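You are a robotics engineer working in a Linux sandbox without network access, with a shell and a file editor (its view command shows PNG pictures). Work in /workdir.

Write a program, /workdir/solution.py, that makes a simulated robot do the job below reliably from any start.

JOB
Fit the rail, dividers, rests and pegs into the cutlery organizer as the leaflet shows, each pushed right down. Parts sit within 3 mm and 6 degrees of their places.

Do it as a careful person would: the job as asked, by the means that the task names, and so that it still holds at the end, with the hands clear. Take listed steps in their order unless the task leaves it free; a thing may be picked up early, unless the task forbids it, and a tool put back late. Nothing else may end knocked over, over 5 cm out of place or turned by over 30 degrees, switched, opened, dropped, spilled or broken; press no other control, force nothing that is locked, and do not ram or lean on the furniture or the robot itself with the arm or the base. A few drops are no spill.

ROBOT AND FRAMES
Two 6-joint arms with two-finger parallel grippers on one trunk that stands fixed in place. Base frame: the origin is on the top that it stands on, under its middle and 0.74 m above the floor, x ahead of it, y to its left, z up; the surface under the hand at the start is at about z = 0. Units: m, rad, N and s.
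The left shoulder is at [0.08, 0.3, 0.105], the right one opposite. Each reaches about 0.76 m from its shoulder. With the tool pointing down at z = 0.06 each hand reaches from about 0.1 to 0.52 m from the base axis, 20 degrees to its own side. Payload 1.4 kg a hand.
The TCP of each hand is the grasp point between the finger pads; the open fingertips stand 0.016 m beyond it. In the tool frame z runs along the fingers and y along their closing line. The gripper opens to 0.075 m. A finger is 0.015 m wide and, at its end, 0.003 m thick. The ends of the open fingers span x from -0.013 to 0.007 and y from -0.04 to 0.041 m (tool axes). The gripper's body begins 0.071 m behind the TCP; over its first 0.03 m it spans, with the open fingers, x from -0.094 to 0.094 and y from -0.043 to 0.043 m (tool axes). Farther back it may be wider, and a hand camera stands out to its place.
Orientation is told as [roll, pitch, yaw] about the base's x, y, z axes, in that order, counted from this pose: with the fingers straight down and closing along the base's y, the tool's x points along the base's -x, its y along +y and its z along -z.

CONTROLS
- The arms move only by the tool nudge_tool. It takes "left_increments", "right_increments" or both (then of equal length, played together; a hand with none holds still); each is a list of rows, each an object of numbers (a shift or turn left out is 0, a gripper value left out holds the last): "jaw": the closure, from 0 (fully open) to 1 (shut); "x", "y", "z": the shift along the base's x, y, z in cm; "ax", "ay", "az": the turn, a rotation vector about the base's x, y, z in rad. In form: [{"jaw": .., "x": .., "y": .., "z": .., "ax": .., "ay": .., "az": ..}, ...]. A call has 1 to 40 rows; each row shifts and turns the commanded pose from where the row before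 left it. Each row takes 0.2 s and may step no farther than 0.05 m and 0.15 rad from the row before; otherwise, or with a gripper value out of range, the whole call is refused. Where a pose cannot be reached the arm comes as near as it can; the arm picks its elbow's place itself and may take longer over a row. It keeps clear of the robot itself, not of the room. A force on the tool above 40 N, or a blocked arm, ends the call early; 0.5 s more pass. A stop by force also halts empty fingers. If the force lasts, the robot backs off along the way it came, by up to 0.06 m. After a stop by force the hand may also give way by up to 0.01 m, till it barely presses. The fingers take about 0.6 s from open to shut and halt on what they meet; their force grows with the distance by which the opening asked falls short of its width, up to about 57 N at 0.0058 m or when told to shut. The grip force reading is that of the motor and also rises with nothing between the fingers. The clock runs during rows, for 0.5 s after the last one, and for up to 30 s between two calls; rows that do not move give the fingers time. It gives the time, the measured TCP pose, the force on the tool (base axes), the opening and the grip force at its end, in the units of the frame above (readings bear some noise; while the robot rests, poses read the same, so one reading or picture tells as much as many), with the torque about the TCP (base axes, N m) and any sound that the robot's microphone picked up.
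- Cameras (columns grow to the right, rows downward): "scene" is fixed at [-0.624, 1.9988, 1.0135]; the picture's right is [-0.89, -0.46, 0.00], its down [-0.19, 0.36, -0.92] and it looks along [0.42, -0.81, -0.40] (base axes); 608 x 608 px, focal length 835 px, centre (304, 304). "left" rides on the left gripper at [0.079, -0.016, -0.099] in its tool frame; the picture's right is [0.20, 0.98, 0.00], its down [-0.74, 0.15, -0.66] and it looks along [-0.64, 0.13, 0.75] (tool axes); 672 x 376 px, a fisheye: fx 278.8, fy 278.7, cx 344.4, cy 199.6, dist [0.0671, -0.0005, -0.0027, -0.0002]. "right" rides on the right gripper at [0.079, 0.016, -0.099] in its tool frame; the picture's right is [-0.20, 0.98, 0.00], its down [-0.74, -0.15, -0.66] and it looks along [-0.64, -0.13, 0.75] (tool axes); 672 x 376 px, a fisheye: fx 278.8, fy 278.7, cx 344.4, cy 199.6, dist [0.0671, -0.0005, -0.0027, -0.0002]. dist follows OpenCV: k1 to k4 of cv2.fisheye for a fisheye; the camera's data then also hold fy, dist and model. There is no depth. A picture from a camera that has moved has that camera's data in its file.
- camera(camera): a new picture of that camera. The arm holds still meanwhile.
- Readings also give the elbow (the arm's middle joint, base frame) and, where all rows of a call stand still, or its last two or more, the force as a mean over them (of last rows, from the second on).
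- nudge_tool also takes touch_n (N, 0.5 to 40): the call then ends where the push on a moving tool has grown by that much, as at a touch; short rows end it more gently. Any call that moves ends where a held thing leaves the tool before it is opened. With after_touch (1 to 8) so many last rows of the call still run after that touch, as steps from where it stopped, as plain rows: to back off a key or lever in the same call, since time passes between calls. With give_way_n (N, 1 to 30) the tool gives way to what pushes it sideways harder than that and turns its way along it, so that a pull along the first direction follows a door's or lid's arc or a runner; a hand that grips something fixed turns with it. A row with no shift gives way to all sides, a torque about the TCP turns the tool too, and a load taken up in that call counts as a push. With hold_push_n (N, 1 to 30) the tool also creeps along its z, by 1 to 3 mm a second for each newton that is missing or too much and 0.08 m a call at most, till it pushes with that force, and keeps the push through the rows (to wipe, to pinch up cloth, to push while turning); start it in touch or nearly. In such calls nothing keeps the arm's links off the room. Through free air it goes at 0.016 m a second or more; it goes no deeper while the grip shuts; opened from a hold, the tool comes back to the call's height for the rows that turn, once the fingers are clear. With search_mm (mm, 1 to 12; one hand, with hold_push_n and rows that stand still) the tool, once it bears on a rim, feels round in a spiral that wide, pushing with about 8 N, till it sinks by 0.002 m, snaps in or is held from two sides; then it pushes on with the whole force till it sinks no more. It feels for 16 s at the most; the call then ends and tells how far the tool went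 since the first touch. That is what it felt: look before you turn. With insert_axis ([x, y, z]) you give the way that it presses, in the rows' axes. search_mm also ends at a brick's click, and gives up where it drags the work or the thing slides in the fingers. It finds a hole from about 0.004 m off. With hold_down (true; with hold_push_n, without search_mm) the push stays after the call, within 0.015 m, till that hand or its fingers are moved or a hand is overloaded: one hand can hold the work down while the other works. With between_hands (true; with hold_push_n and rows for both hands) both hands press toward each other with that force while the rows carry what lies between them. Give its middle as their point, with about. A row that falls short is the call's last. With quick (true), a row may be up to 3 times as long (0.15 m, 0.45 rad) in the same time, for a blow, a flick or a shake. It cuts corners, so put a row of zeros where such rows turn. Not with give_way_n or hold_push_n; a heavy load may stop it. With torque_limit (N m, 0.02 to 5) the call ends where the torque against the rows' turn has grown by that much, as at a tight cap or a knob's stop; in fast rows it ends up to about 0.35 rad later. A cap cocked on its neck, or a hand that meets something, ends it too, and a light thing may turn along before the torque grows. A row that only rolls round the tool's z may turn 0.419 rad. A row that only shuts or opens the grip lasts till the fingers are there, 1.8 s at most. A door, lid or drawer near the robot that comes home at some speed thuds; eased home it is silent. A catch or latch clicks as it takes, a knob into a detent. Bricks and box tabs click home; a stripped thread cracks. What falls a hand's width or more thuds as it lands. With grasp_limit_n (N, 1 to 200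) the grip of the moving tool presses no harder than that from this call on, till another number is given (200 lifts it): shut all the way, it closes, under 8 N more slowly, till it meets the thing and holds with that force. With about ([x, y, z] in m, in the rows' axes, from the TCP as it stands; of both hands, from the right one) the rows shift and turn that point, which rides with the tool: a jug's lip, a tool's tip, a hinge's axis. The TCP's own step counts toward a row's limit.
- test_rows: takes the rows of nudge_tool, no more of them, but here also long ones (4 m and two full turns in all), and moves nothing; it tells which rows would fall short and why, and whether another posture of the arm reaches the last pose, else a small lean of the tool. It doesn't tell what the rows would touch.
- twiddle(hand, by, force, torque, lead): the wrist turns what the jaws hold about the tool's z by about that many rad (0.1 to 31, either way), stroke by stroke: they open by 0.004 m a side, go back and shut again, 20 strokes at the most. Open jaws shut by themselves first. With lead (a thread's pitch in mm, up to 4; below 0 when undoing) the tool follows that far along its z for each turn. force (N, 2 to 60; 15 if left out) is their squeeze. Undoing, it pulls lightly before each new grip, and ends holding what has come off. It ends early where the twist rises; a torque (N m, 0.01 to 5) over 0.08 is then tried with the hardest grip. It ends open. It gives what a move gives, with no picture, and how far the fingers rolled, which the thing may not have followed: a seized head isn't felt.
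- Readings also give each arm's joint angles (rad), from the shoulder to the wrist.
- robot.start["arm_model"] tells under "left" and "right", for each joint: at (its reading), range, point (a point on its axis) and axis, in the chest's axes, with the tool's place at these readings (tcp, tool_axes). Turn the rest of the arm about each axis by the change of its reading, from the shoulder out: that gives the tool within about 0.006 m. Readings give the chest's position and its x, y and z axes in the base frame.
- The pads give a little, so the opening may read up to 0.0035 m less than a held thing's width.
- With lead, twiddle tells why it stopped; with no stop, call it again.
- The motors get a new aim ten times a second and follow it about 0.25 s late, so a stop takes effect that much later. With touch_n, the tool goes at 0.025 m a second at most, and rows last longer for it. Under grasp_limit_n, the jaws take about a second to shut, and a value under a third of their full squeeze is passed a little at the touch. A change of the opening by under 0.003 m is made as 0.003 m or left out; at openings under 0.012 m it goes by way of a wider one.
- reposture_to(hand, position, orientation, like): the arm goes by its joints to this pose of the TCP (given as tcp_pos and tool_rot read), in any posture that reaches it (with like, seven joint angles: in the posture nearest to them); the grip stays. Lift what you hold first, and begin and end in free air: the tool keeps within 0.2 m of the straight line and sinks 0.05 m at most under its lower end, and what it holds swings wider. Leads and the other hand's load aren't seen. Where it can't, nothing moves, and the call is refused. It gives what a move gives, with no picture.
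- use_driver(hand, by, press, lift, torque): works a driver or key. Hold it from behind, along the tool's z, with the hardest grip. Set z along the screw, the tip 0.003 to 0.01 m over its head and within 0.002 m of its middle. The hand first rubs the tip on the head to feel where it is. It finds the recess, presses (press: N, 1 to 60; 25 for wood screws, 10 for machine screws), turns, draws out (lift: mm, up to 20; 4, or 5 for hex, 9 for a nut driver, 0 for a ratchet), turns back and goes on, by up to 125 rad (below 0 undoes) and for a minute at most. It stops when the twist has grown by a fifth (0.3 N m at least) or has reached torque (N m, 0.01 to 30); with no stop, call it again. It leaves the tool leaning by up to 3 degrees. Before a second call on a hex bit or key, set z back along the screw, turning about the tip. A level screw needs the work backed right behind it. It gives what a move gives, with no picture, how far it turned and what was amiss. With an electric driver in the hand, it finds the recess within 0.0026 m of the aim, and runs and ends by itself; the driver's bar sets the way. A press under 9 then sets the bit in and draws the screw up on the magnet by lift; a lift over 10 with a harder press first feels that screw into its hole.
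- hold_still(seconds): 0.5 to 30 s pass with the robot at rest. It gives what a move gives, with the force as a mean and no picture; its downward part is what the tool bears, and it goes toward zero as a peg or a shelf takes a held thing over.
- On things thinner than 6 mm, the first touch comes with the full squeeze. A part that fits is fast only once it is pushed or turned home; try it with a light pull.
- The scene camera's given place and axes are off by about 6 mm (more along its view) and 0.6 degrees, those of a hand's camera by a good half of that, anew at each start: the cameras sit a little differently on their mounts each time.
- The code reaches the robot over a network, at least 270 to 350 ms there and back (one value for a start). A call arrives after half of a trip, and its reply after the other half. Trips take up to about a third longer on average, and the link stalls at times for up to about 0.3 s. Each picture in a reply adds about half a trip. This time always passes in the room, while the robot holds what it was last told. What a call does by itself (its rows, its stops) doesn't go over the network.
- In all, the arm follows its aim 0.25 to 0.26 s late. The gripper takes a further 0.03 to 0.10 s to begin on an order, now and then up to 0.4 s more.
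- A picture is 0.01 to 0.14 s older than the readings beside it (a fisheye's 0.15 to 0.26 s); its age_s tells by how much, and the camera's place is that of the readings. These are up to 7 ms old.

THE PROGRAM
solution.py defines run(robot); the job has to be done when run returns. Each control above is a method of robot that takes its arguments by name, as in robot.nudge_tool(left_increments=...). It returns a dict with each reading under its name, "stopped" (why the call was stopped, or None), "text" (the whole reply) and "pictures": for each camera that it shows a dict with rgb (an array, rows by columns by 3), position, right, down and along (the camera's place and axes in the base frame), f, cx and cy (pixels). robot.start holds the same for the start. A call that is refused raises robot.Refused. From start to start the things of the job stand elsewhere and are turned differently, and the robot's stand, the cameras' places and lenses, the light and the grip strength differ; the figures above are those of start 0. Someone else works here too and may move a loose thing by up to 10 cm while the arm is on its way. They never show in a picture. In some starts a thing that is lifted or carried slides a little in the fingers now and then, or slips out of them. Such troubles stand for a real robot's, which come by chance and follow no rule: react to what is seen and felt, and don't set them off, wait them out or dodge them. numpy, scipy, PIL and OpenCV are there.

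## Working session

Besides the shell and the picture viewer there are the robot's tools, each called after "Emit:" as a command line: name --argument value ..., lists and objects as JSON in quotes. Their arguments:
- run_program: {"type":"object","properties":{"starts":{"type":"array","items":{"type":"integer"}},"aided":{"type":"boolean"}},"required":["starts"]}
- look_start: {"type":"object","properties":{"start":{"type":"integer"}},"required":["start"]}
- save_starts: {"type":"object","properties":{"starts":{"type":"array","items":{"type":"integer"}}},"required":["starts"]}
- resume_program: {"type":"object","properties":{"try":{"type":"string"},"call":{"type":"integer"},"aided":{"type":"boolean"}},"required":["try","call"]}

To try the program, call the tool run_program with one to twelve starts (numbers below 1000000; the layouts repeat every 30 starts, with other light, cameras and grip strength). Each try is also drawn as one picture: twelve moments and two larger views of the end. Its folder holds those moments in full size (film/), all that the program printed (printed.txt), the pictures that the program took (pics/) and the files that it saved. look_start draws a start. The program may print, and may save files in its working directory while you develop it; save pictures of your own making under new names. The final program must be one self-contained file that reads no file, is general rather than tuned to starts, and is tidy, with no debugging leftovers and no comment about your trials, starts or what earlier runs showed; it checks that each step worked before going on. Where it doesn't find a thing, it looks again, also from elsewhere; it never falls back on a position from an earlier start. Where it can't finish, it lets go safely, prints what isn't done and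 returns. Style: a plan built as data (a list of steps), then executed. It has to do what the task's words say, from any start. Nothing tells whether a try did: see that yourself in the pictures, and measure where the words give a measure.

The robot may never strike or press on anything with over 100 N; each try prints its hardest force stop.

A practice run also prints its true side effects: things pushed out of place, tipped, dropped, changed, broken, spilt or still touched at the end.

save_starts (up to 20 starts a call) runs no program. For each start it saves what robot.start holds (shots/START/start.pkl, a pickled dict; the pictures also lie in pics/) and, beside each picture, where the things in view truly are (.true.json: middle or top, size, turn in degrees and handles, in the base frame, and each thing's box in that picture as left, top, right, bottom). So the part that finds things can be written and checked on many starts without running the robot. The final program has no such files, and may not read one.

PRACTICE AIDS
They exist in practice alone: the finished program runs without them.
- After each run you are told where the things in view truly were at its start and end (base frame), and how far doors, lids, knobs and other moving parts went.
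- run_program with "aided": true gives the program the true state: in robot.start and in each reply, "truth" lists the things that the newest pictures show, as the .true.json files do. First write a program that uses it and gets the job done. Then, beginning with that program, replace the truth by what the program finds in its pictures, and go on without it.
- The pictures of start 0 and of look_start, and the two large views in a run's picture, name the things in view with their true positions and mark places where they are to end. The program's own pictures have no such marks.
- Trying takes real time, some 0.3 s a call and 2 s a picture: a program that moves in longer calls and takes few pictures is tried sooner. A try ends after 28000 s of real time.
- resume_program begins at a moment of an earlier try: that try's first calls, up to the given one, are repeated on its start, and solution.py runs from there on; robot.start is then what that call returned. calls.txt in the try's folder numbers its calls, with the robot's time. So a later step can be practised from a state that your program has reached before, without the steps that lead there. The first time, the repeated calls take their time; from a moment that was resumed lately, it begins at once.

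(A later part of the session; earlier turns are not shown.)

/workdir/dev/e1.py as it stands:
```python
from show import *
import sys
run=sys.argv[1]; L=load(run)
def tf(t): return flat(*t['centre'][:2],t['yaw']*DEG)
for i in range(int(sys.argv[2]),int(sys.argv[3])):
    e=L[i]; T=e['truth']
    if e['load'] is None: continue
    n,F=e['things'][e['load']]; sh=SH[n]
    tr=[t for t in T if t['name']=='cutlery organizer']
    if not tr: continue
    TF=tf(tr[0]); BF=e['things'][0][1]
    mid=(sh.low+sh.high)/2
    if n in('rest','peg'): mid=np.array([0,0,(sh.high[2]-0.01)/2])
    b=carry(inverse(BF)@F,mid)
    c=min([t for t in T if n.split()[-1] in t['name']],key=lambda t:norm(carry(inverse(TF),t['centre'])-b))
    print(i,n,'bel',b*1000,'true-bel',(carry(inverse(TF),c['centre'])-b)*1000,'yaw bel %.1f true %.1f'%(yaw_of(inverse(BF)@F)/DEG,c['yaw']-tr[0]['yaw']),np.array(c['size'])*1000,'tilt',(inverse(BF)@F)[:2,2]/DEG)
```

View /workdir/pics/a.png

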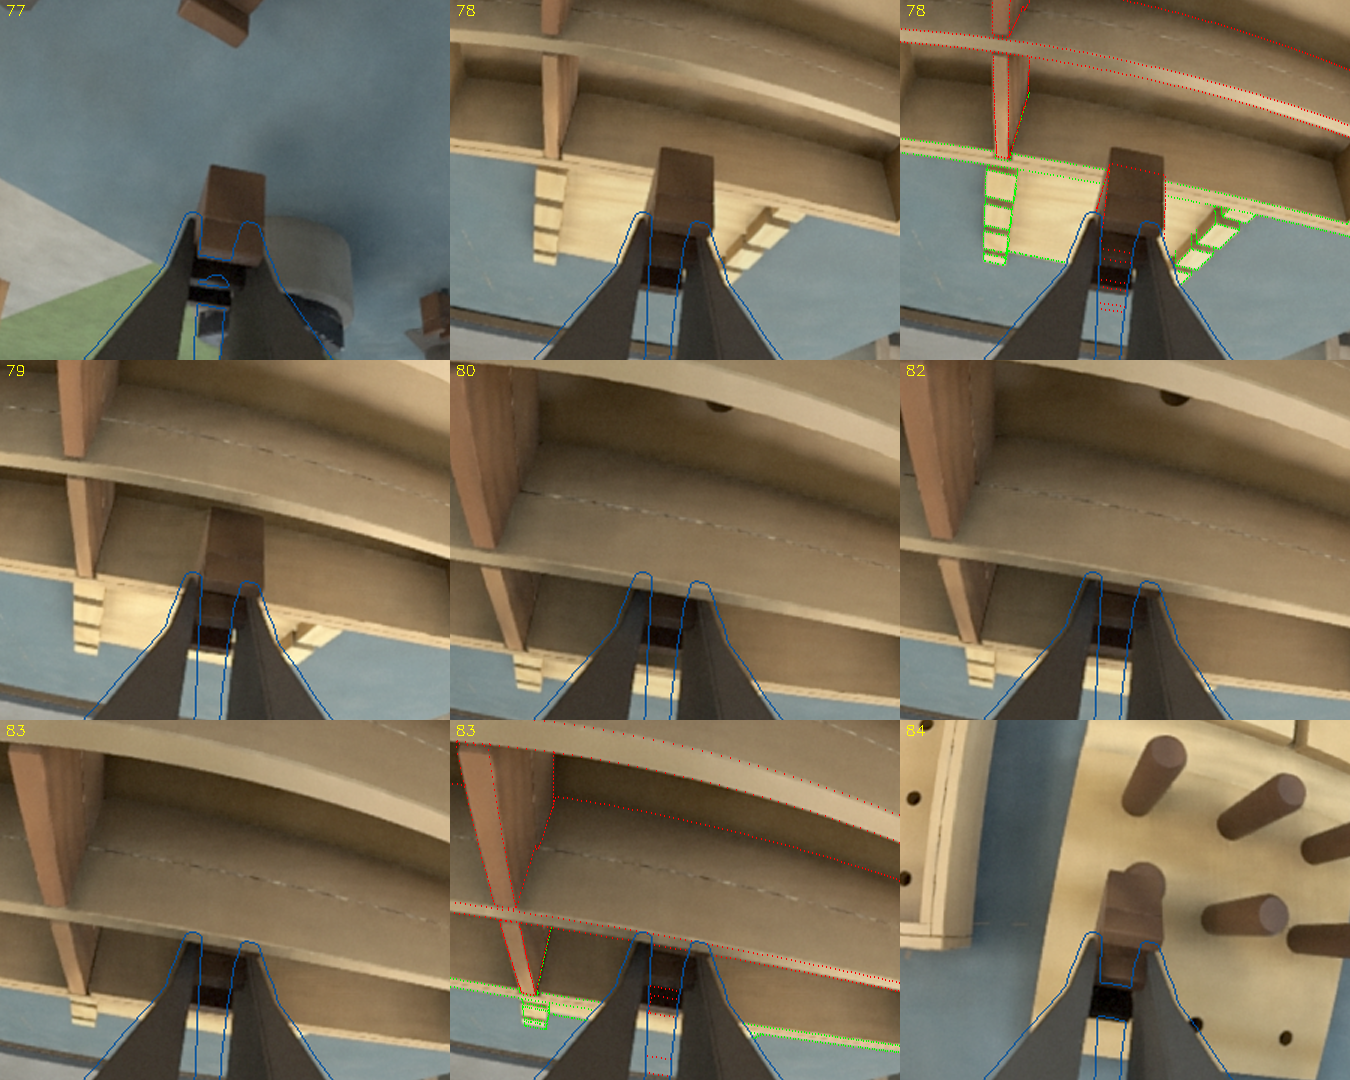

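```bash
cd /workdir/dev; cat e4.py; cat c0.py; cat c2.sh; cat c2.py 2>/dev/null; cat c3.py; ls -la /tmp/carries*
```

```text
from show import *
def tf(t): return flat(*t['centre'][:2],t['yaw']*DEG)
def mid_of(n):
    sh=SH[n]; return np.array([0,0,(sh.high[2]-0.01)/2]) if n in('rest','peg') else (sh.low+sh.high)/2
for d in sorted(glob.glob('/workdir/runs/0*_start*/log.pkl')):
    run=d.split('/')[-2]
    if int(run[:3])<int(sys.argv[1]): continue
    L=pickle.load(open(d,'rb')); nc=0
    for i in range(1,len(L)):
        k=L[i]['load']
        if k is None or L[i-1]['load'] is not None: continue
        n=L[i]['things'][k][0]; fs=[f for f in L[i-1]['fits'] if f['thing']==k]
        if not fs: continue
        nc+=1; g=carry(fs[0]['mount']@fs[0]['guess'],mid_of(n)); out=[]
        for e in L[i+1:i+3]:
            if e['load']!=k or not e['truth']: break
            tr=[t for t in e['truth'] if t['name']=='cutlery organizer']
            if not tr or not any(f['thing']==0 and f['support']>0.55 for f in e['fits']): continue
            X=e['things'][0][1]@inverse(tf(tr[0])); tool=e['cam']@inverse(e['mount'])
            cs=[(carry(inverse(tool)@X,t['centre']),t['tilt']) for t in e['truth'] if n.split()[-1] in t['name']]
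            if cs:
                c,tl=min(cs,key=lambda c:norm(c[0]-g)); out.append(((c-g)*1000,-tool[2,:3],tl))
        if out and 3.5<norm(out[0][0])<30 and norm(out[-1][0])>3.5: print(run,i,n,out[0][0].round(1),out[-1][0].round(1),'g',out[0][1].round(2),'tilt',out[0][2])
# collect carries: pictures of held parts with the true centre in the camera frame
from show import *
def tf(t): return flat(*t['centre'][:2],t['yaw']*DEG)
def mid_of(n):
    sh=SH[n]; return np.array([0,0,(sh.high[2]-0.01)/2]) if n in('rest','peg') else (sh.low+sh.high)/2
out=[]
for d in sorted(glob.glob('/workdir/runs/02[134]_start*/log.pkl')):
    run=d.split('/')[-2]; L=pickle.load(open(d,'rb'))
    for i in range(1,len(L)):
        k=L[i]['load']
        if k is None or L[i-1]['load'] is not None: continue
        n=L[i]['things'][k][0]; seq=[]
        for e in L[i-1:i+3]:
            if seq and e['load']!=k: break
            fs=[f for f in e['fits'] if f['thing']==k]
            if not fs: break
            f=fs[0]; tr=[t for t in e['truth'] if t['name']=='cutlery organizer']; true=None
            if tr and any(g['thing']==0 and g['support']>0.55 for g in e['fits']) and len(seq)>1:
                X=e['things'][0][1]@inverse(tf(tr[0])); b=carry(e['things'][k][1],mid_of(n))
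                cs=[carry(X,t['centre']) for t in e['truth'] if n.split()[-1] in t['name']]
                if cs:
                    c=min(cs,key=lambda c:norm(c-b))
                    if norm(c-b)<0.02 and norm(b[:2]-X[:2,:2]@tr[0]['centre'][:2]-X[:2,3])<0.2: true=carry(inverse(e['cam']),c)
            seq.append(dict(jpg=e['jpg'],data=e['data'],mount=f['mount'],opening=e['opening'],guess=f['guess'],doubt=f['doubt'],up=inverse(f['cam'])[:3,2],screens=[(m,inverse(f['cam'])@g) for j,(m,g) in enumerate(f['things']) if j!=k],true=true))
        if sum(s['true'] is not None for s in seq)>=2: out.append(dict(run=run,i=i-1,name=n,mid=mid_of(n),seq=seq))
import collections; print(collections.Counter(c['name'] for c in out))
for j in (0,1): pickle.dump(out[j::2],open(f'/tmp/carries{j}.pkl','wb'))
#!/bin/bash
# c2.sh variant mode
cd /workdir/dev; export OMP_NUM_THREADS=1 OPENBLAS_NUM_THREADS=1
python3 c1.py 0 $1 $2 & python3 c1.py 1 $1 $2; wait
python3 - <<P
import pickle,numpy as np
R=sum((pickle.load(open('/tmp/res_$1_$2_%d.pkl'%h,'rb')) for h in (0,1)),[])
print('== $1 $2')
for n in sorted(set(r[2] for r in R)):
    S=[r for r in R if r[2]==n]; E=np.array([r[3] for r in S])
    print('%-13s n%d mean %s rms %s >2mm %d >3.5 %d wides %d sup %.2f rot %.2f'%(n,len(S),E.mean(0).round(1),np.sqrt((E**2).mean(0)).round(2),(np.linalg.norm(E,axis=1)>2).sum(),(np.linalg.norm(E,axis=1)>3.5).sum(),sum(r[4]>0 for r in S),np.mean([r[5] for r in S]),np.std([r[6] for r in S])))
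P
import pickle,sys,numpy as np
R=sum((pickle.load(open('/tmp/res_%s_%s_%d.pkl'%(sys.argv[1],sys.argv[2],h),'rb')) for h in (0,1)),[])
for r in sorted(R,key=lambda r:r[2]):
    if np.linalg.norm(r[3])>float(sys.argv[3]): print(r[0],r[1],r[2],r[3].round(1),'w',r[4],'sup %.2f rot %.1f'%r[5:7])
-rw-r--r-- 1 agent agent 206786472 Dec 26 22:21 /tmp/carries0.pkl
-rw-r--r-- 1 agent agent 206691790 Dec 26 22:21 /tmp/carries1.pkl
```

```bash
cd /workdir/dev; cat c1.py; python3 e4.py 18; grep -h "slid" ../runs/02[1-6]*/trace.txt | wc -l; for f in ../runs/0{18,19,20,21,22,23,24,25,26}*/trace.txt; do awk -v f=$f '/pick done/{gsub(/[\[\]]/," "); if (($(NF-1)>3.5)||($(NF-1)<-3.5)) print f,$0}' $f; done | cut -c1-140
```

```text
# replay of the held-part estimate; usage: c1.py half variant mode
from show import *
import lib
half,variant,mode=sys.argv[1:4]
CFG=dict(first_wide=True,margin=(0.04,7))
if variant!='old': exec(open('v_%s.py'%variant).read(),vars(lib)); CFG.update(getattr(lib,'CFG',{}))
C=pickle.load(open(f'/tmp/carries{half}.pkl','rb')); rng=np.random.default_rng(int(half)); res=[]
only=os.environ.get('ONLY')
for c in C:
    kick=rng.standard_normal(3)
    if only and c['name'].split()[0] not in only: continue
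    sh=SH[c['name']]; F=c['seq'][0]['guess']; P=c['seq'][0]['doubt']; errs=[]; K=I4; wides=0; sup=[]
    for j,s in enumerate(c['seq']):
        p=pic(s); T=inverse(s['mount']); scr=[(SH[m],g) for m,g in s['screens']]
        if mode=='slide' and j==2: K=T@shift(-(1.2+kick[0])*MM,0,-(6+1.8*kick[1])*MM)@turn(y=kick[2]*2.5*DEG)@inverse(T); F=K@F
        def fit(up=0):
            D=P+adjoint(F)@GRAIN@adjoint(F).T+up; f=lib.fit_model(p,[(sh,I4)],F,D,s['up'],scr); f.D=D; f.up=up; return f
        best=fit()
        if j==0: base=best.support; ref=(p,s['up'])
        then=lambda f: lib.refine(ref[0],[(sh,I4)],inverse(K)@f.frame,inverse(K)@f.frame,adjoint(F)@GRAIN@adjoint(F).T,ref[1],(),(1.2,),900).support*float(os.environ.get('DD',0))
        narrow=best.support
        if best.count>PLAIN and (j or CFG['first_wide']):
            for deg,mx,mz in eval(os.environ.get('H','(4,0.5,0.5),(3,1.5,6)')):
                if best.support<min(0.85,base-float(os.environ.get('DROP',-1))) or best.cost>12:
                    w=fit(spread((0,deg,0),(mx,0,mz),T))
                    if w.count>PLAIN and w.merit>max(best.merit,0.45) and w.merit-then(w)>best.merit-then(best)+CFG['margin'][0]+CFG['margin'][1]/w.count: best=w
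        if best.count>PLAIN and best.support>=0.45 and best.cost<=40:
            wides+=np.ndim(best.up)>0; Q=P+best.up; step=twist(best.frame@inverse(F))
            F=untwist(Q@np.linalg.solve(best.D,step))@F
            P=Q-Q@np.linalg.solve(np.eye(6)+best.information@best.D,best.information)@Q; P=(P+P.T)/2
        sup.append(best.support)
        if np.ndim(best.up): ref=(p,s['up']); K=I4
        if os.environ.get('SHOW') and np.ndim(best.up): print(c['run'],c['i'],j,c['name'],'base %.2f narrow %.2f wide %.2f n%d c%.0f'%(base,narrow,best.support,best.count,best.cost))
        if j==3 or j==len(c['seq'])-1 and j<3: Fm=F; break
    true=np.mean([s['true'] for s in c['seq'] if s['true'] is not None],0)
    e=Fm[:3,:3].T@(carry(Fm,c['mid'])-true)*1000
    if c['name']=='peg':
        x=unit(np.cross(T[:3,1],Fm[:3,2])); R=np.array([x,np.cross(Fm[:3,2],x),Fm[:3,2]]); e=R@(carry(Fm,c['mid'])-true)*1000
    if c['run']=='023_start40' and c['i']==109 or (c['run'],c['i']) in (('021_start7',74),('023_start48',80),('023_start49',77)): continue
    res.append((c['run'],c['i'],c['name'],e,wides,np.mean(sup),twist(inverse(T)@Fm@inverse(c['seq'][0]['guess'])@T)[1]/DEG))
pickle.dump(res,open(f'/tmp/res_{variant}_{mode}_{half}.pkl','wb'))
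018_start1 55 long divider [-0.8 -0.6  6.1] [-0.8 -0.6  6.1] g [-0.09  0.    1.  ] tilt 5
018_start12 127 rest [-4.5 -1.7  1.7] [-4.5 -1.9  2.3] g [0.49 0.   0.87] tilt 34
018_start12 146 rest [-4.3  1.4  0.5] [-4.6  1.8  0.3] g [ 0.45 -0.01  0.89] tilt 63
018_start2 17 rail [ 2.3 -0.   7.2] [ 3.  -0.5  7. ] g [ 0.21 -0.03  0.98] tilt 3
018_start2 37 long divider [-5.   0.9  0.1] [-5.2  1.3 -0.7] g [-0.09 -0.01  1.  ] tilt 1
018_start2 57 long divider [-5.2  1.2  1.1] [-5.6  1.9  0.7] g [-0.09 -0.    1.  ] tilt 0
018_start2 132 short divider [-0.4  1.2  4. ] [-0.6  0.6  3.4] g [ 0.35 -0.    0.93] tilt 2
018_start2 156 rest [1.1 1.4 8.6] [1.5 1.  8.5] g [ 0.38 -0.    0.93] tilt 6
018_start2 170 rest [-8.1 -0.6 -2.4] [-7.3 -0.1 -1.7] g [ 0.44 -0.01  0.9 ] tilt 86
018_start4 132 rest [-7.   0.1  0.7] [-7.5 -0.7 -0. ] g [ 0.3  -0.03  0.95] tilt 78
018_start5 199 rest [-3.6 -0.  -0.2] [-4.   0.5 -0.3] g [-0.11  0.02  0.99] tilt 23
018_start6 84 rest [ 1.8 -0.4  5.6] [2.4 0.2 5.5] g [0.18 0.02 0.98] tilt 1
021_start1 59 short divider [ 1.  -2.1  3.4] [ 0.3 -2.   3.5] g [ 0.05 -0.01  1.  ] tilt 2
021_start1 73 short divider [ 2.  -0.8  4.7] [ 2.3 -0.9  4.9] g [ 0.35 -0.    0.94] tilt 1
021_start2 51 long divider [0.7 0.1 4.4] [ 1.1 -0.   4.7] g [0.21 0.   0.98] tilt 1
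021_start2 67 short divider [1.3 1.  8.9] [1.4 0.9 8.9] g [0.35 0.   0.94] tilt 4
021_start2 94 rest [-5.1  0.1  3.6] [-5.1  0.1  3.6] g [ 0.03 -0.05  1.  ] tilt 89
021_start7 75 rest [0.2 0.4 4.8] [0.1 1.  4.8] g [0.38 0.   0.92] tilt 2
023_start34 82 long divider [-6.1  0.6  3.2] [-5.8  0.5  3.7] g [-0.15  0.02  0.99] tilt 1
023_start39 15 rail [ 3.5 -0.5  4. ] [ 3.5 -0.6  3.5] g [ 0.35 -0.    0.94] tilt 4
023_start40 110 rest [ 3.9 -0.1 -5.1] [ 3.6 -0.1 -6. ] g [ 0.16 -0.    0.99] tilt 2
023_start45 17 rail [2.5 0.1 4.4] [2.9 0.2 3.4] g [0.35 0.   0.94] tilt 0
023_start45 30 long divider [-2.5  0.3  2.9] [-2.   0.7  3.2] g [-0.1  0.   1. ] tilt 3
023_start46 22 long divider [-1.1  0.1  6.2] [-1.3 -0.3  5.6] g [-0.3  -0.01  0.95] tilt 5
023_start48 16 rail [0.4 0.3 4.8] [1.1 0.4 5. ] g [ 0.21 -0.    0.98] tilt 2
023_start48 81 rest [ 3.6 -0.9  5.2] [ 3.4 -0.4  5. ] g [0.46 0.   0.89] tilt 0
023_start49 78 rest [1.8 0.8 5. ] [ 1.8 -0.1  4.7] g [0.49 0.01 0.87] tilt 1
026_start54 21 rail [ 2.2 -0.2  4.4] [2.6 0.1 4.1] g [ 0.35 -0.01  0.94] tilt 2
026_start54 52 long divider [ 2.9 -0.5 11.2] [ 3.4  0.1 10.9] g [0.19 0.01 0.98] tilt 4
026_start54 61 short divider [-1.   0.1  3.7] [-0.5  0.5  3.7] g [ 0.2  -0.01  0.98] tilt 1
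026_start54 77 rest [1.9 1.  7.7] [1.8 0.9 8.2] g [ 0.39 -0.    0.92] tilt 3
026_start57 19 rail [ 2.  -0.1  6.1] [ 1.6 -0.5  5.9] g [0.19 0.01 0.98] tilt 3
026_start59 90 rest [ 7.1  1.7 -2.1] [ 6.7  1.1 -1.1] g [-0.02 -0.01  1.  ] tilt 91
026_start77 35 long divider [ 7.   0.1 -2.5] [ 7.6 -0.  -2.1] g [0.33 0.   0.94] tilt 1
538
../runs/018_start1/trace.txt  71 t238 p26  pick done, slid   0.3 -2.6  0.7 -3.6  0.6  4.   w5.3
../runs/018_start12/trace.txt  187 t492 p61  pick done, slid  -0.6  3.  -0.2 -1.4  0.2 -4.9  w5.1
../runs/018_start12/trace.txt  481 t1271 p139  pick done, slid  -0.6 16.6 -0.1 -7.2 -0.2  6.   w17.3
../runs/018_start2/trace.txt  362 t952 p110  pick done, slid  -0.5 -0.2  0.2  0.2 -0.6 -3.8  w5.3
../runs/018_start2/trace.txt  574 t1492 p170  pick done, slid   1.1 -2.2  0.6 -4.3  0.4  5.6  w17.4
../runs/018_start2/trace.txt  600 t1567 p176  pick done, slid   0.1  3.2  0.6 -3.9 -0.2 12.7  w17.1
../runs/018_start4/trace.txt  206 t559 p65  pick done, slid  -0.8 -3.8 -0.5 -1.4 -0.7  5.2  w5.3
../runs/018_start4/trace.txt  433 t1126 p132  pick done, slid   1.8 -4.8  0.5 -5.   0.5  9.6  w17.3
../runs/018_start5/trace.txt  728 t1848 p199  pick done, slid  -1.5 -2.5  0.3 -0.9 -0.2 -5.3  w17.1
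../runs/018_start5/trace.txt  748 t1894 p205  pick done, slid  -0.5 -0.8  0.2 -8.7 -0.  10.1  w17.1
../runs/018_start5/trace.txt  772 t1951 p211  pick done, slid   0.6  3.4  0.2 -1.   0.1  4.3  w17.1
../runs/018_start6/trace.txt  264 t673 p84  pick done, slid  -0.9 -1.  -0.2  2.9 -0.2  6.2  w17.3
../runs/018_start6/trace.txt  385 t1005 p116  pick done, slid  -0.1 -2.8 -0.1 -2.7 -0.   4.6  w17.3
../runs/021_start2/trace.txt  212 t583 p51  pick done, slid  -0.1  0.8  0.1  0.7 -0.3  3.7  w5.3
../runs/021_start2/trace.txt  438 t1157 p94  pick done, slid   2.3  1.5 -0.8  8.2 -0.   5.7  w45.9
../runs/023_start34/trace.txt  125 t371 p36  pick done, slid  -0.6 -3.5 -0.8 -0.8 -0.4  4.3  w5.3
../runs/023_start34/trace.txt  318 t843 p82  pick done, slid  -0.5 -3.6 -0.8 -0.4 -0.6  5.   w5.3
../runs/023_start34/trace.txt  383 t1011 p95  pick done, slid  -0.6 -3.7 -0.6 -0.6 -0.5  5.4  w5.3
../runs/023_start34/trace.txt  464 t1220 p109  pick done, slid  -0.6 -4.3 -0.6 -1.7 -0.7  4.8  w5.3
../runs/023_start40/trace.txt  350 t970 p85  pick done, slid   0.5  0.8  0.1 -0.4 -0.2 -3.6  w5.3
../runs/023_start46/trace.txt  153 t410 p38  pick done, slid   0.  -0.4  0.   6.1 -0.   9.9  w5.1
../runs/023_start48/trace.txt  388 t1010 p81  pick done, slid  -0.1 -0.5 -0.1  1.5  0.   4.   w17.1
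../runs/023_start48/trace.txt  431 t1121 p89  pick done, slid   1.2  0.6  0.4 -1.4  0.3  5.2  w17.1
../runs/023_start49/trace.txt  369 t938 p78  pick done, slid  -0.6  1.1  0.4  1.5 -0.   4.5  w17.1
../runs/024_start47/trace.txt  40 t147 p16  pick done, slid   0.1  1.4 -0.6 -0.7 -0.  -3.8  w17.1
../runs/024_start48/trace.txt  38 t139 p17  pick done, slid   0.4  1.2 -0.4  0.1 -0.1 -4.2  w17.1
../runs/026_start53/trace.txt  120 t417 p52  pick done, slid   0.   0.7  0.3 -1.8  0.   6.3  w5.2
../runs/026_start54/trace.txt  212 t560 p52  pick done, slid  -0.1  0.1 -0.1  2.1  0.1  6.7  w5.1
../runs/026_start77/trace.txt  88 t272 p27  pick done, slid  -0.3 -2.7  0.1  1.7 -0.1 22.2  w4.6awk: fatal: cannot open file `../runs/019*/trace.txt' for reading: No such file or directory
awk: fatal: cannot open file `../runs/022*/trace.txt' for reading: No such file or directory
```

```bash
cd /workdir; sed -n '/=== long divider 1/,/=== long divider 2/p' runs/026_start77/trace.txt | cut -c1-180 | head -50; for s in 77 51 52 55 57; do echo "-- $s"; grep -E "TROUBLE|STOP|FEEL" runs/026_start$s/trace.txt | cut -c1-200 | grep -v "TROUBLE in put" | head -12; done
```

```text
[81 t254 p24] fit =========== long divider 1
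[81 t254 p24] plan 
[81 t254 p24] pick long divider left cost 8.2 at [302.3 474.7   6. ] tool [-58.3   0.   35. ] tilt 0.35
[83 t260 p25]    fit rack 0.78 n900 c3 [-0.2 -0.6 -0.5 -0.1  0.2 -0.1]  
[83 t260 p25]    fit long divider 0.90 n320 c1 [-0.  -0.1 -0.1  0.   0.  -0. ]  
[86 t266 p26]    fit rack 0.71 n900 c3 [-0.9  0.4  0.5  0.   0.1  0.2]  
[86 t266 p26]    fit long divider 0.88 n136 c1 [-0.1 -0.1 -0.3  0.1 -0.   0. ]  
[88 t272 p27]    fit long divider 0.68 n198 c20 [  8.8   0.2 -18.6   0.2  -2.9  -0. ] WIDE 
[88 t272 p27] pick done, slid [-0.3 -2.7  0.1  1.7 -0.1 22.2] w4.6
[88 t272 p27] put 
[88 t272 p27] destination rack [302.3 474.6   6. ]
[89 t275 p27] insert rack [302.3 474.6   6. ]
[90 t275 p28]    fit rack 0.81 n900 c5 [ 0.3  1.8 -0.3  0.2  0.  -0. ]  
[90 t275 p28]    fit long divider 0.69 n199 c3 [ 0.3  0.1 -0.4  0.   0.1 -0.1]  
[90 t275 p28] watch [ 1.8 -2.7 63.2  1.8 -1.9 65.1] F[-0.5  0.1 -2.1] w4.6
[93 t284 p29]    fit rack 0.75 n900 c4 [ 0.3 -0.9 -0.6 -0.2  0.1 -0.1]  
[93 t284 p29]    fit long divider 0.65 n200 c8 [-7.1 -0.3 -6.5 -0.   6.  -0.1] WIDE 
[93 t284 p29] watch [-6.7  0.6 25.8 -8.1  0.9 -0.9] F[-0.3 -0.8  0.5] w4.6
[95 t287 p30]    fit rack 0.76 n900 c3 [ 0.7 -0.6  0.5 -0.  -0.  -0.1]  
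[95 t287 p30]    fit long divider 0.62 n201 c1 [-0.  -0.1 -0.1 -0.  -0.1  0. ]  
[95 t287 p30] watch [ 0.3  0.1 19.2  0.3  0.5 18.6] F[ 0.9  0.3 -2.2] w4.6
[104 t311 p30] thread gate 15 try [0. 0. 0.] read [ 0.1  0.3 -0.9  0.1  1.1 -0.3] F[-2.6 -1.6 12.6] lag -3 met [-0.6  0.3  0.1 -0.6  0.8  0.3] [0, 1]
[105 t311 p31]    fit rack 0.75 n899 c3 [-0.1 -1.  -1.3 -0.2  0.1 -0.2]  
[105 t311 p31]    fit long divider 0.72 n141 c21 [-9.2  0.1 -4.4 -0.   2.5 -0.1] WIDE 
[105 t311 p31] watch [-8.5  0.9  0.7 -8.7  2.3 -8.8] F[-2.6 -1.6 12.6] w4.6
[109 t318 p32]    fit rack 0.68 n900 c9 [-0.2  1.9  1.3  0.2 -0.1  0.1]  
[109 t318 p32]    fit long divider 0.92 n287 c4 [-0.  -0.8  0.   0.  -0.   0. ]  
[109 t318 p32] plan 
[109 t318 p32] pick long divider left cost 8.2 at [302.5 474.    6. ] tool [-58.3   0.   35. ] tilt 0.35
[111 t320 p33]    fit rack 0.77 n900 c9 [ 0.4 -1.1 -0.7 -0.1  0.1 -0.1]  
[111 t320 p33]    fit long divider 0.87 n308 c2 [-0.  -0.2 -0.   0.  -0.  -0.1]  
[116 t332 p34]    fit rack 0.68 n900 c2 [ 0.2  0.4  0.4  0.  -0.  -0.1]  
[116 t332 p34]    fit long divider 0.60 n149 c1 [ 0.1 -0.4  0.1 -0.3  0.1 -0.1]  
[118 t337 p35]    fit long divider 0.88 n163 c26 [-8.2  0.1  0.5  0.1 -0.2  0. ] WIDE 
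[118 t337 p35] pick done, slid [ 0.2 -0.3  0.   7.1 -0.  -3.5] w5.3
[118 t337 p35] put 
[118 t337 p35] destination organizer [353.5 330.1  15.1]
[119 t342 p35] insert organizer [353.5 330.1  15.1]
[120 t342 p36]    fit organizer 0.86 n900 c8 [-2.9  2.6 -0.   0.2  0.2  0.4]  
[120 t342 p36]    fit long divider 0.86 n162 c2 [ 0.3 -0.   0.9  0.  -0.4 -0. ]  
[120 t342 p36] watch [-2.   0.  73.7 -2.1 -2.5 73. ] F[ 2.1 -0.4 -0.1] w5.3
[123 t349 p37]    fit organizer 0.87 n900 c2 [ 0.4 -0.3 -0.6 -0.1  0.1 -0.1]  
[123 t349 p37]    fit long divider 0.83 n161 c0 [ 0.  -0.   0.1  0.  -0.1 -0. ]  
[123 t349 p37] watch [ 0.3 -0.4 49.8  0.3  0.6 50.1] F[ 1.2  1.2 -0.3] w5.3
[132 t373 p37] thread gate 44 try [0. 0. 0.] read [-0.2  0.1 26.2 -0.2  0.6 26.3] F[ 1.7  0.6 -1. ] lag -0 free
[133 t373 p38]    fit organizer 0.85 n900 c1 [-0.4  0.5  0.   0.1  0.1  0. ]  
[133 t373 p38]    fit long divider 0.91 n146 c1 [-0.1  0.  -0.1  0.   0.1 -0. ]  
[133 t373 p38] watch [-0.7 -0.2 26.1 -0.7  0.3 25.7] F[ 1.7  0.6 -1. ] w5.3
[144 t402 p38] thread gate 22 try [0. 0. 0.] read [ 0.6  0.4 -0.9  0.6  0.3  0.8] F[-3.3  0.3 12.2] lag -7 met [ 0.8  0.5  0.2  0.8 -0.6  0.8] [0, 1]
[145 t402 p39]    fit organizer 0.81 n900 c2 [ 0.  -0.9 -1.2 -0.3 -0.   0.1]  
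-- 77
[467 t1219 p106] feel_load FEEL -1.5
[488 t1268 p110] TROUBLE in pick the rest isn't where it was
[501 t1313 p114] STOP/SOUND None ["right hand out of reach, approached as far as the arm can: row 1 (row 1: the arm would meet the robot's body; short by 0.004 m and 0.017 rad)", "right joints allow a
[501 t1313 p114] TROUBLE in pick the right arm was stopped: out of reach
-- 51
[330 t855 p73] STOP/SOUND None ["right hand out of reach, approached as far as the arm can: row 14 (row 14: the arm would meet the robot's body; short by 0.006 m and 0.017 rad)", "right joints allow a
[330 t855 p73] TROUBLE in pick the right arm was stopped: out of reach
-- 52
[645 t1756 p153] TROUBLE in find_part a peg can't be found
[645 t1756 p153] TROUBLE in find a peg can't be found
[683 t1878 p169] TROUBLE in find_part a peg can't be found
[683 t1878 p169] TROUBLE in find a peg can't be found
[726 t2042 p185] TROUBLE in find_part a peg can't be found
[726 t2042 p185] TROUBLE in find a peg can't be found
-- 55
[407 t1071 p88] TROUBLE in plan the rest can't be brought to its seat with any grip
[449 t1230 p99] STOP/SOUND None ["right hand out of reach, approached as far as the arm can: row 15 (row 15: the arm would meet the robot's body; short by 0.005 m and 0.035 rad)", "right joints allow 
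[449 t1230 p99] TROUBLE in pick the right arm was stopped: out of reach
[462 t1282 p103] STOP/SOUND None ["right hand out of reach, approached as far as the arm can: row 21 (row 21: the arm would meet the robot's body; short by 0.003 m and 0.017 rad)", "right joints allow
[462 t1282 p103] TROUBLE in insert the right arm was stopped: out of reach
-- 57
[454 t1224 p100] STOP/SOUND None ["right hand out of reach, approached as far as the arm can: row 2 (row 2: the arm would meet the robot's body; short by 0.011 m and 0.035 rad)", "right joints allow a
[454 t1224 p100] TROUBLE in pick the right arm was stopped: out of reach
[665 t1797 p153] STOP/SOUND stopped in row 6 (right hand): the held thing left the tool; the commanded pose is now the measured one ["right joints allow a turn about the tool's z of: [2.269, -1.92]", 
```

```bash
cd /workdir/dev; python3 e1.py 026_77 26 36; echo; grep -B14 -A30 "t1797 p153\] STOP" ../runs/026_start57/trace.txt | cut -c1-170 | grep -v "fit org"; echo; grep -n -B30 -m1 "TROUBLE in find_part a peg" ../runs/026_start52/trace.txt | cut -c1-170 | head -5; grep -E "=====|\] find |inspect|examine" ../runs/026_start52/trace.txt | tail -32 | cut -c1-120
```

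```text
27 long divider bel [-264.443  -48.505   48.129] true-bel [  3.018 -11.878  -6.129] yaw bel 94.2 true 94.0 [248.   6.  44.] tilt [ 0.334 -2.964]
28 long divider bel [-262.043  -55.84    92.456] true-bel [  3.102 -11.386  -5.456] yaw bel 94.5 true 94.0 [248.   6.  44.] tilt [-0.242 -0.49 ]
29 long divider bel [-264.459  -62.733   40.62 ] true-bel [ 2.804 -8.694  0.38 ] yaw bel 94.4 true 94.0 [248.   6.  44.] tilt [-0.277  6.148]
30 long divider bel [-264.305  -57.374   47.217] true-bel [ 2.231 -8.067 -1.217] yaw bel 94.4 true 94.0 [248.   6.  44.] tilt [0.137 0.122]
31 long divider bel [-264.969  -65.505   24.252] true-bel [ 2.965 -0.934  3.748] yaw bel 94.6 true 94.0 [248.   6.  44.] tilt [0.303 2.209]
35 long divider bel [-261.066  -65.776   67.544] true-bel [ 1.985  0.544 -1.544] yaw bel 94.3 true 94.0 [248.   6.  44.] tilt [-0.298 -0.139]

[651 t1760 p149] watch [-0.2 -0.1  0.4 -0.2 -0.1  0.4] F[-1.3  1.7 14.6] w16.6
[655 t1767 p150]    fit peg 0.68 n132 c2 [-0.  -0.9  0.1  0.  -0.   0. ]  
[655 t1767 p150] fit =========== peg 6
[655 t1767 p150] plan 
[655 t1767 p150] pick peg right cost 6.9 at [ 331.9 -125.5   15.4] tool [ 0.  0. 52.] tilt 0.45
[658 t1779 p151]    fit board 0.79 n886 c1 [ 0.5 -0.6 -1.  -0.  -0.   0. ]  
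[658 t1779 p151]    fit peg 0.81 n157 c1 [ 0.1  0.1  0.1 -0.  -0.   0. ]  
[662 t1788 p152]    fit board 0.75 n811 c3 [ 0.8 -0.9 -0.1  0.  -0.  -0.1]  
[662 t1788 p152]    fit peg 0.88 n72 c1 [-0.3  0.1  0.3  0.1  0.2  0. ]  
[664 t1794 p153]    fit peg 0.90 n72 c0 [-0.1 -0.   0.1  0.  -0.   0. ]  
[664 t1794 p153] pick done, slid [-0.2  0.1  0.1  0.1  0.1 -0.6] w16.6
[664 t1794 p153] put 
[664 t1794 p153] destination organizer [288.  108.3  15.5]
[665 t1797 p153] STOP/SOUND stopped in row 6 (right hand): the held thing left the tool; the commanded pose is now the measured one ["right joints allow a turn about the 
[665 t1797 p153] TROUBLE in put the right arm was stopped: stopped in row 6 (right hand): the held thing left the tool; the commanded pose is now the measured one
[665 t1797 p153] back_off 
[667 t1802 p153] find peg
[667 t1802 p153] find_part peg [323.4  35.   95.5]
[670 t1814 p154]    fit board 0.78 n892 c5 [-2.4 -2.   0.  -0.1  0.2 -0.3]  
[670 t1814 p154] examine [376.2 -72.3  20. ]
[673 t1825 p155]    fit board 0.75 n900 c8 [-1.1 -1.6  0.2  0.2  0.1  0.1]  
[673 t1825 p155] examine -> False None [  323.4    35.  -1000. ] tilt 0
[675 t1830 p156]    fit board 0.90 n749 c3 [ 1.3 -0.7  0.2 -0.1 -0.  -0.2]  
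[675 t1830 p156] examine [411.2 212.5  20. ]
[678 t1840 p157] examine -> False None [  323.4    35.  -1000. ] tilt 0
[680 t1844 p158]    fit board 0.00 n0 c0 [ 2.1 -0.8  0.1 -0.1 -0.1  0.2]  REJECT
[682 t1849 p159]    fit board 1.00 n49 c2 [-0.2 -1.5  0.7 -0.1  0.  -0.1]  
[684 t1854 p160]    fit board 0.00 n0 c0 [-0. -0.  0.  0.  0. -0.]  REJECT
[686 t1860 p161]    fit board 0.98 n85 c8 [-1.9  0.7 -4.3  0.6  0.2 -0.3]  
[690 t1876 p162]    fit board 0.85 n900 c2 [ 1.5 -0.2  0.2  0.1 -0.3  0.1]  
[690 t1876 p162] examine [410.7 214.7  20. ]
[694 t1891 p163] examine -> False None [  323.4    35.  -1000. ] tilt 0
[694 t1891 p163] examine [417.8 354.   20. ]
[696 t1897 p164] examine -> False None [  323.4    35.  -1000. ] tilt 0
[696 t1897 p164] examine [420.2 422.4  20. ]
[698 t1901 p165]    fit rack 0.86 n441 c9 [-0.2  1.   0.8  0.2  0.  -0. ]  
[698 t1901 p165] examine -> False None [  323.4    35.  -1000. ] tilt 0
[700 t1904 p166]    fit board 0.00 n0 c0 [ 0. -0.  0.  0. -0.  0.]  REJECT
[702 t1910 p167]    fit board 0.82 n804 c5 [-1.8 -1.9  0.2 -0.2  0.1 -0.3]  

446-[603 t1604 p136]    fit organizer 0.72 n900 c10 [-1.1  0.8  2.1  0.1  0.2  0. ]  
447-[603 t1604 p136]    fit peg 0.31 n136 c0 [ 0.2 -0.2  0.  -0.  -0.   0. ]  REJECT
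448-[603 t1604 p136] TROUBLE in put the peg isn't where it was
449-[603 t1604 p136] back_off 
450-[603 t1604 p136] find peg
[169 t493 p43] fit =========== long divider 3
[207 t582 p51] fit =========== short divider 1
[250 t688 p59] fit =========== short divider 2
[291 t784 p67] fit =========== rest 1
[338 t909 p75] fit =========== rest 2
[396 t1056 p85] fit =========== rest 3
[491 t1315 p108] fit =========== peg 1
[520 t1396 p115] fit =========== peg 2
[548 t1466 p122] fit =========== peg 3
[575 t1535 p129] fit =========== peg 4
[603 t1604 p136] find peg
[618 t1655 p142] examine [252.4 -55.2  20. ]
[620 t1659 p143] examine -> False None [  291.7   -67.7 -1000. ] tilt 0
[634 t1726 p148] examine [ 306.1 -165.7   20. ]
[637 t1739 p149] examine -> False None [  291.7   -67.7 -1000. ] tilt 0
[645 t1756 p153] find peg
[649 t1764 p155] examine [278.2 -62.6  20. ]
[651 t1767 p156] examine -> False None [  291.7   -67.7 -1000. ] tilt 0
[670 t1846 p163] examine [ 359.4 -106.7   20. ]
[673 t1859 p164] examine -> False None [  291.7   -67.7 -1000. ] tilt 0
[683 t1878 p169] find peg
[703 t1963 p175] examine [ 338.1 -106.2   20. ]
[706 t1974 p176] examine -> False None [  291.7   -67.7 -1000. ] tilt 0
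[719 t2013 p182] examine [ 301. -158.   20.]
[722 t2026 p183] examine -> False None [  291.7   -67.7 -1000. ] tilt 0
[726 t2042 p185] find peg
[753 t2157 p195] examine [301.9 -62.9  20. ]
[759 t2180 p197] examine -> True organizer [291.4 -67.9  15.2] tilt 0
[759 t2180 p197] fit =========== peg 5
[799 t2283 p206] fit =========== peg 6
[823 t2344 p213] inspect 
[826 t2361 p214] inspect []
```

```bash
cd /workdir/dev; CROP=130,0,560,300 COLS=3 python3 show.py 026_77 1.05 26r 27r 27 29r 31r 35r
```

```text
173
```

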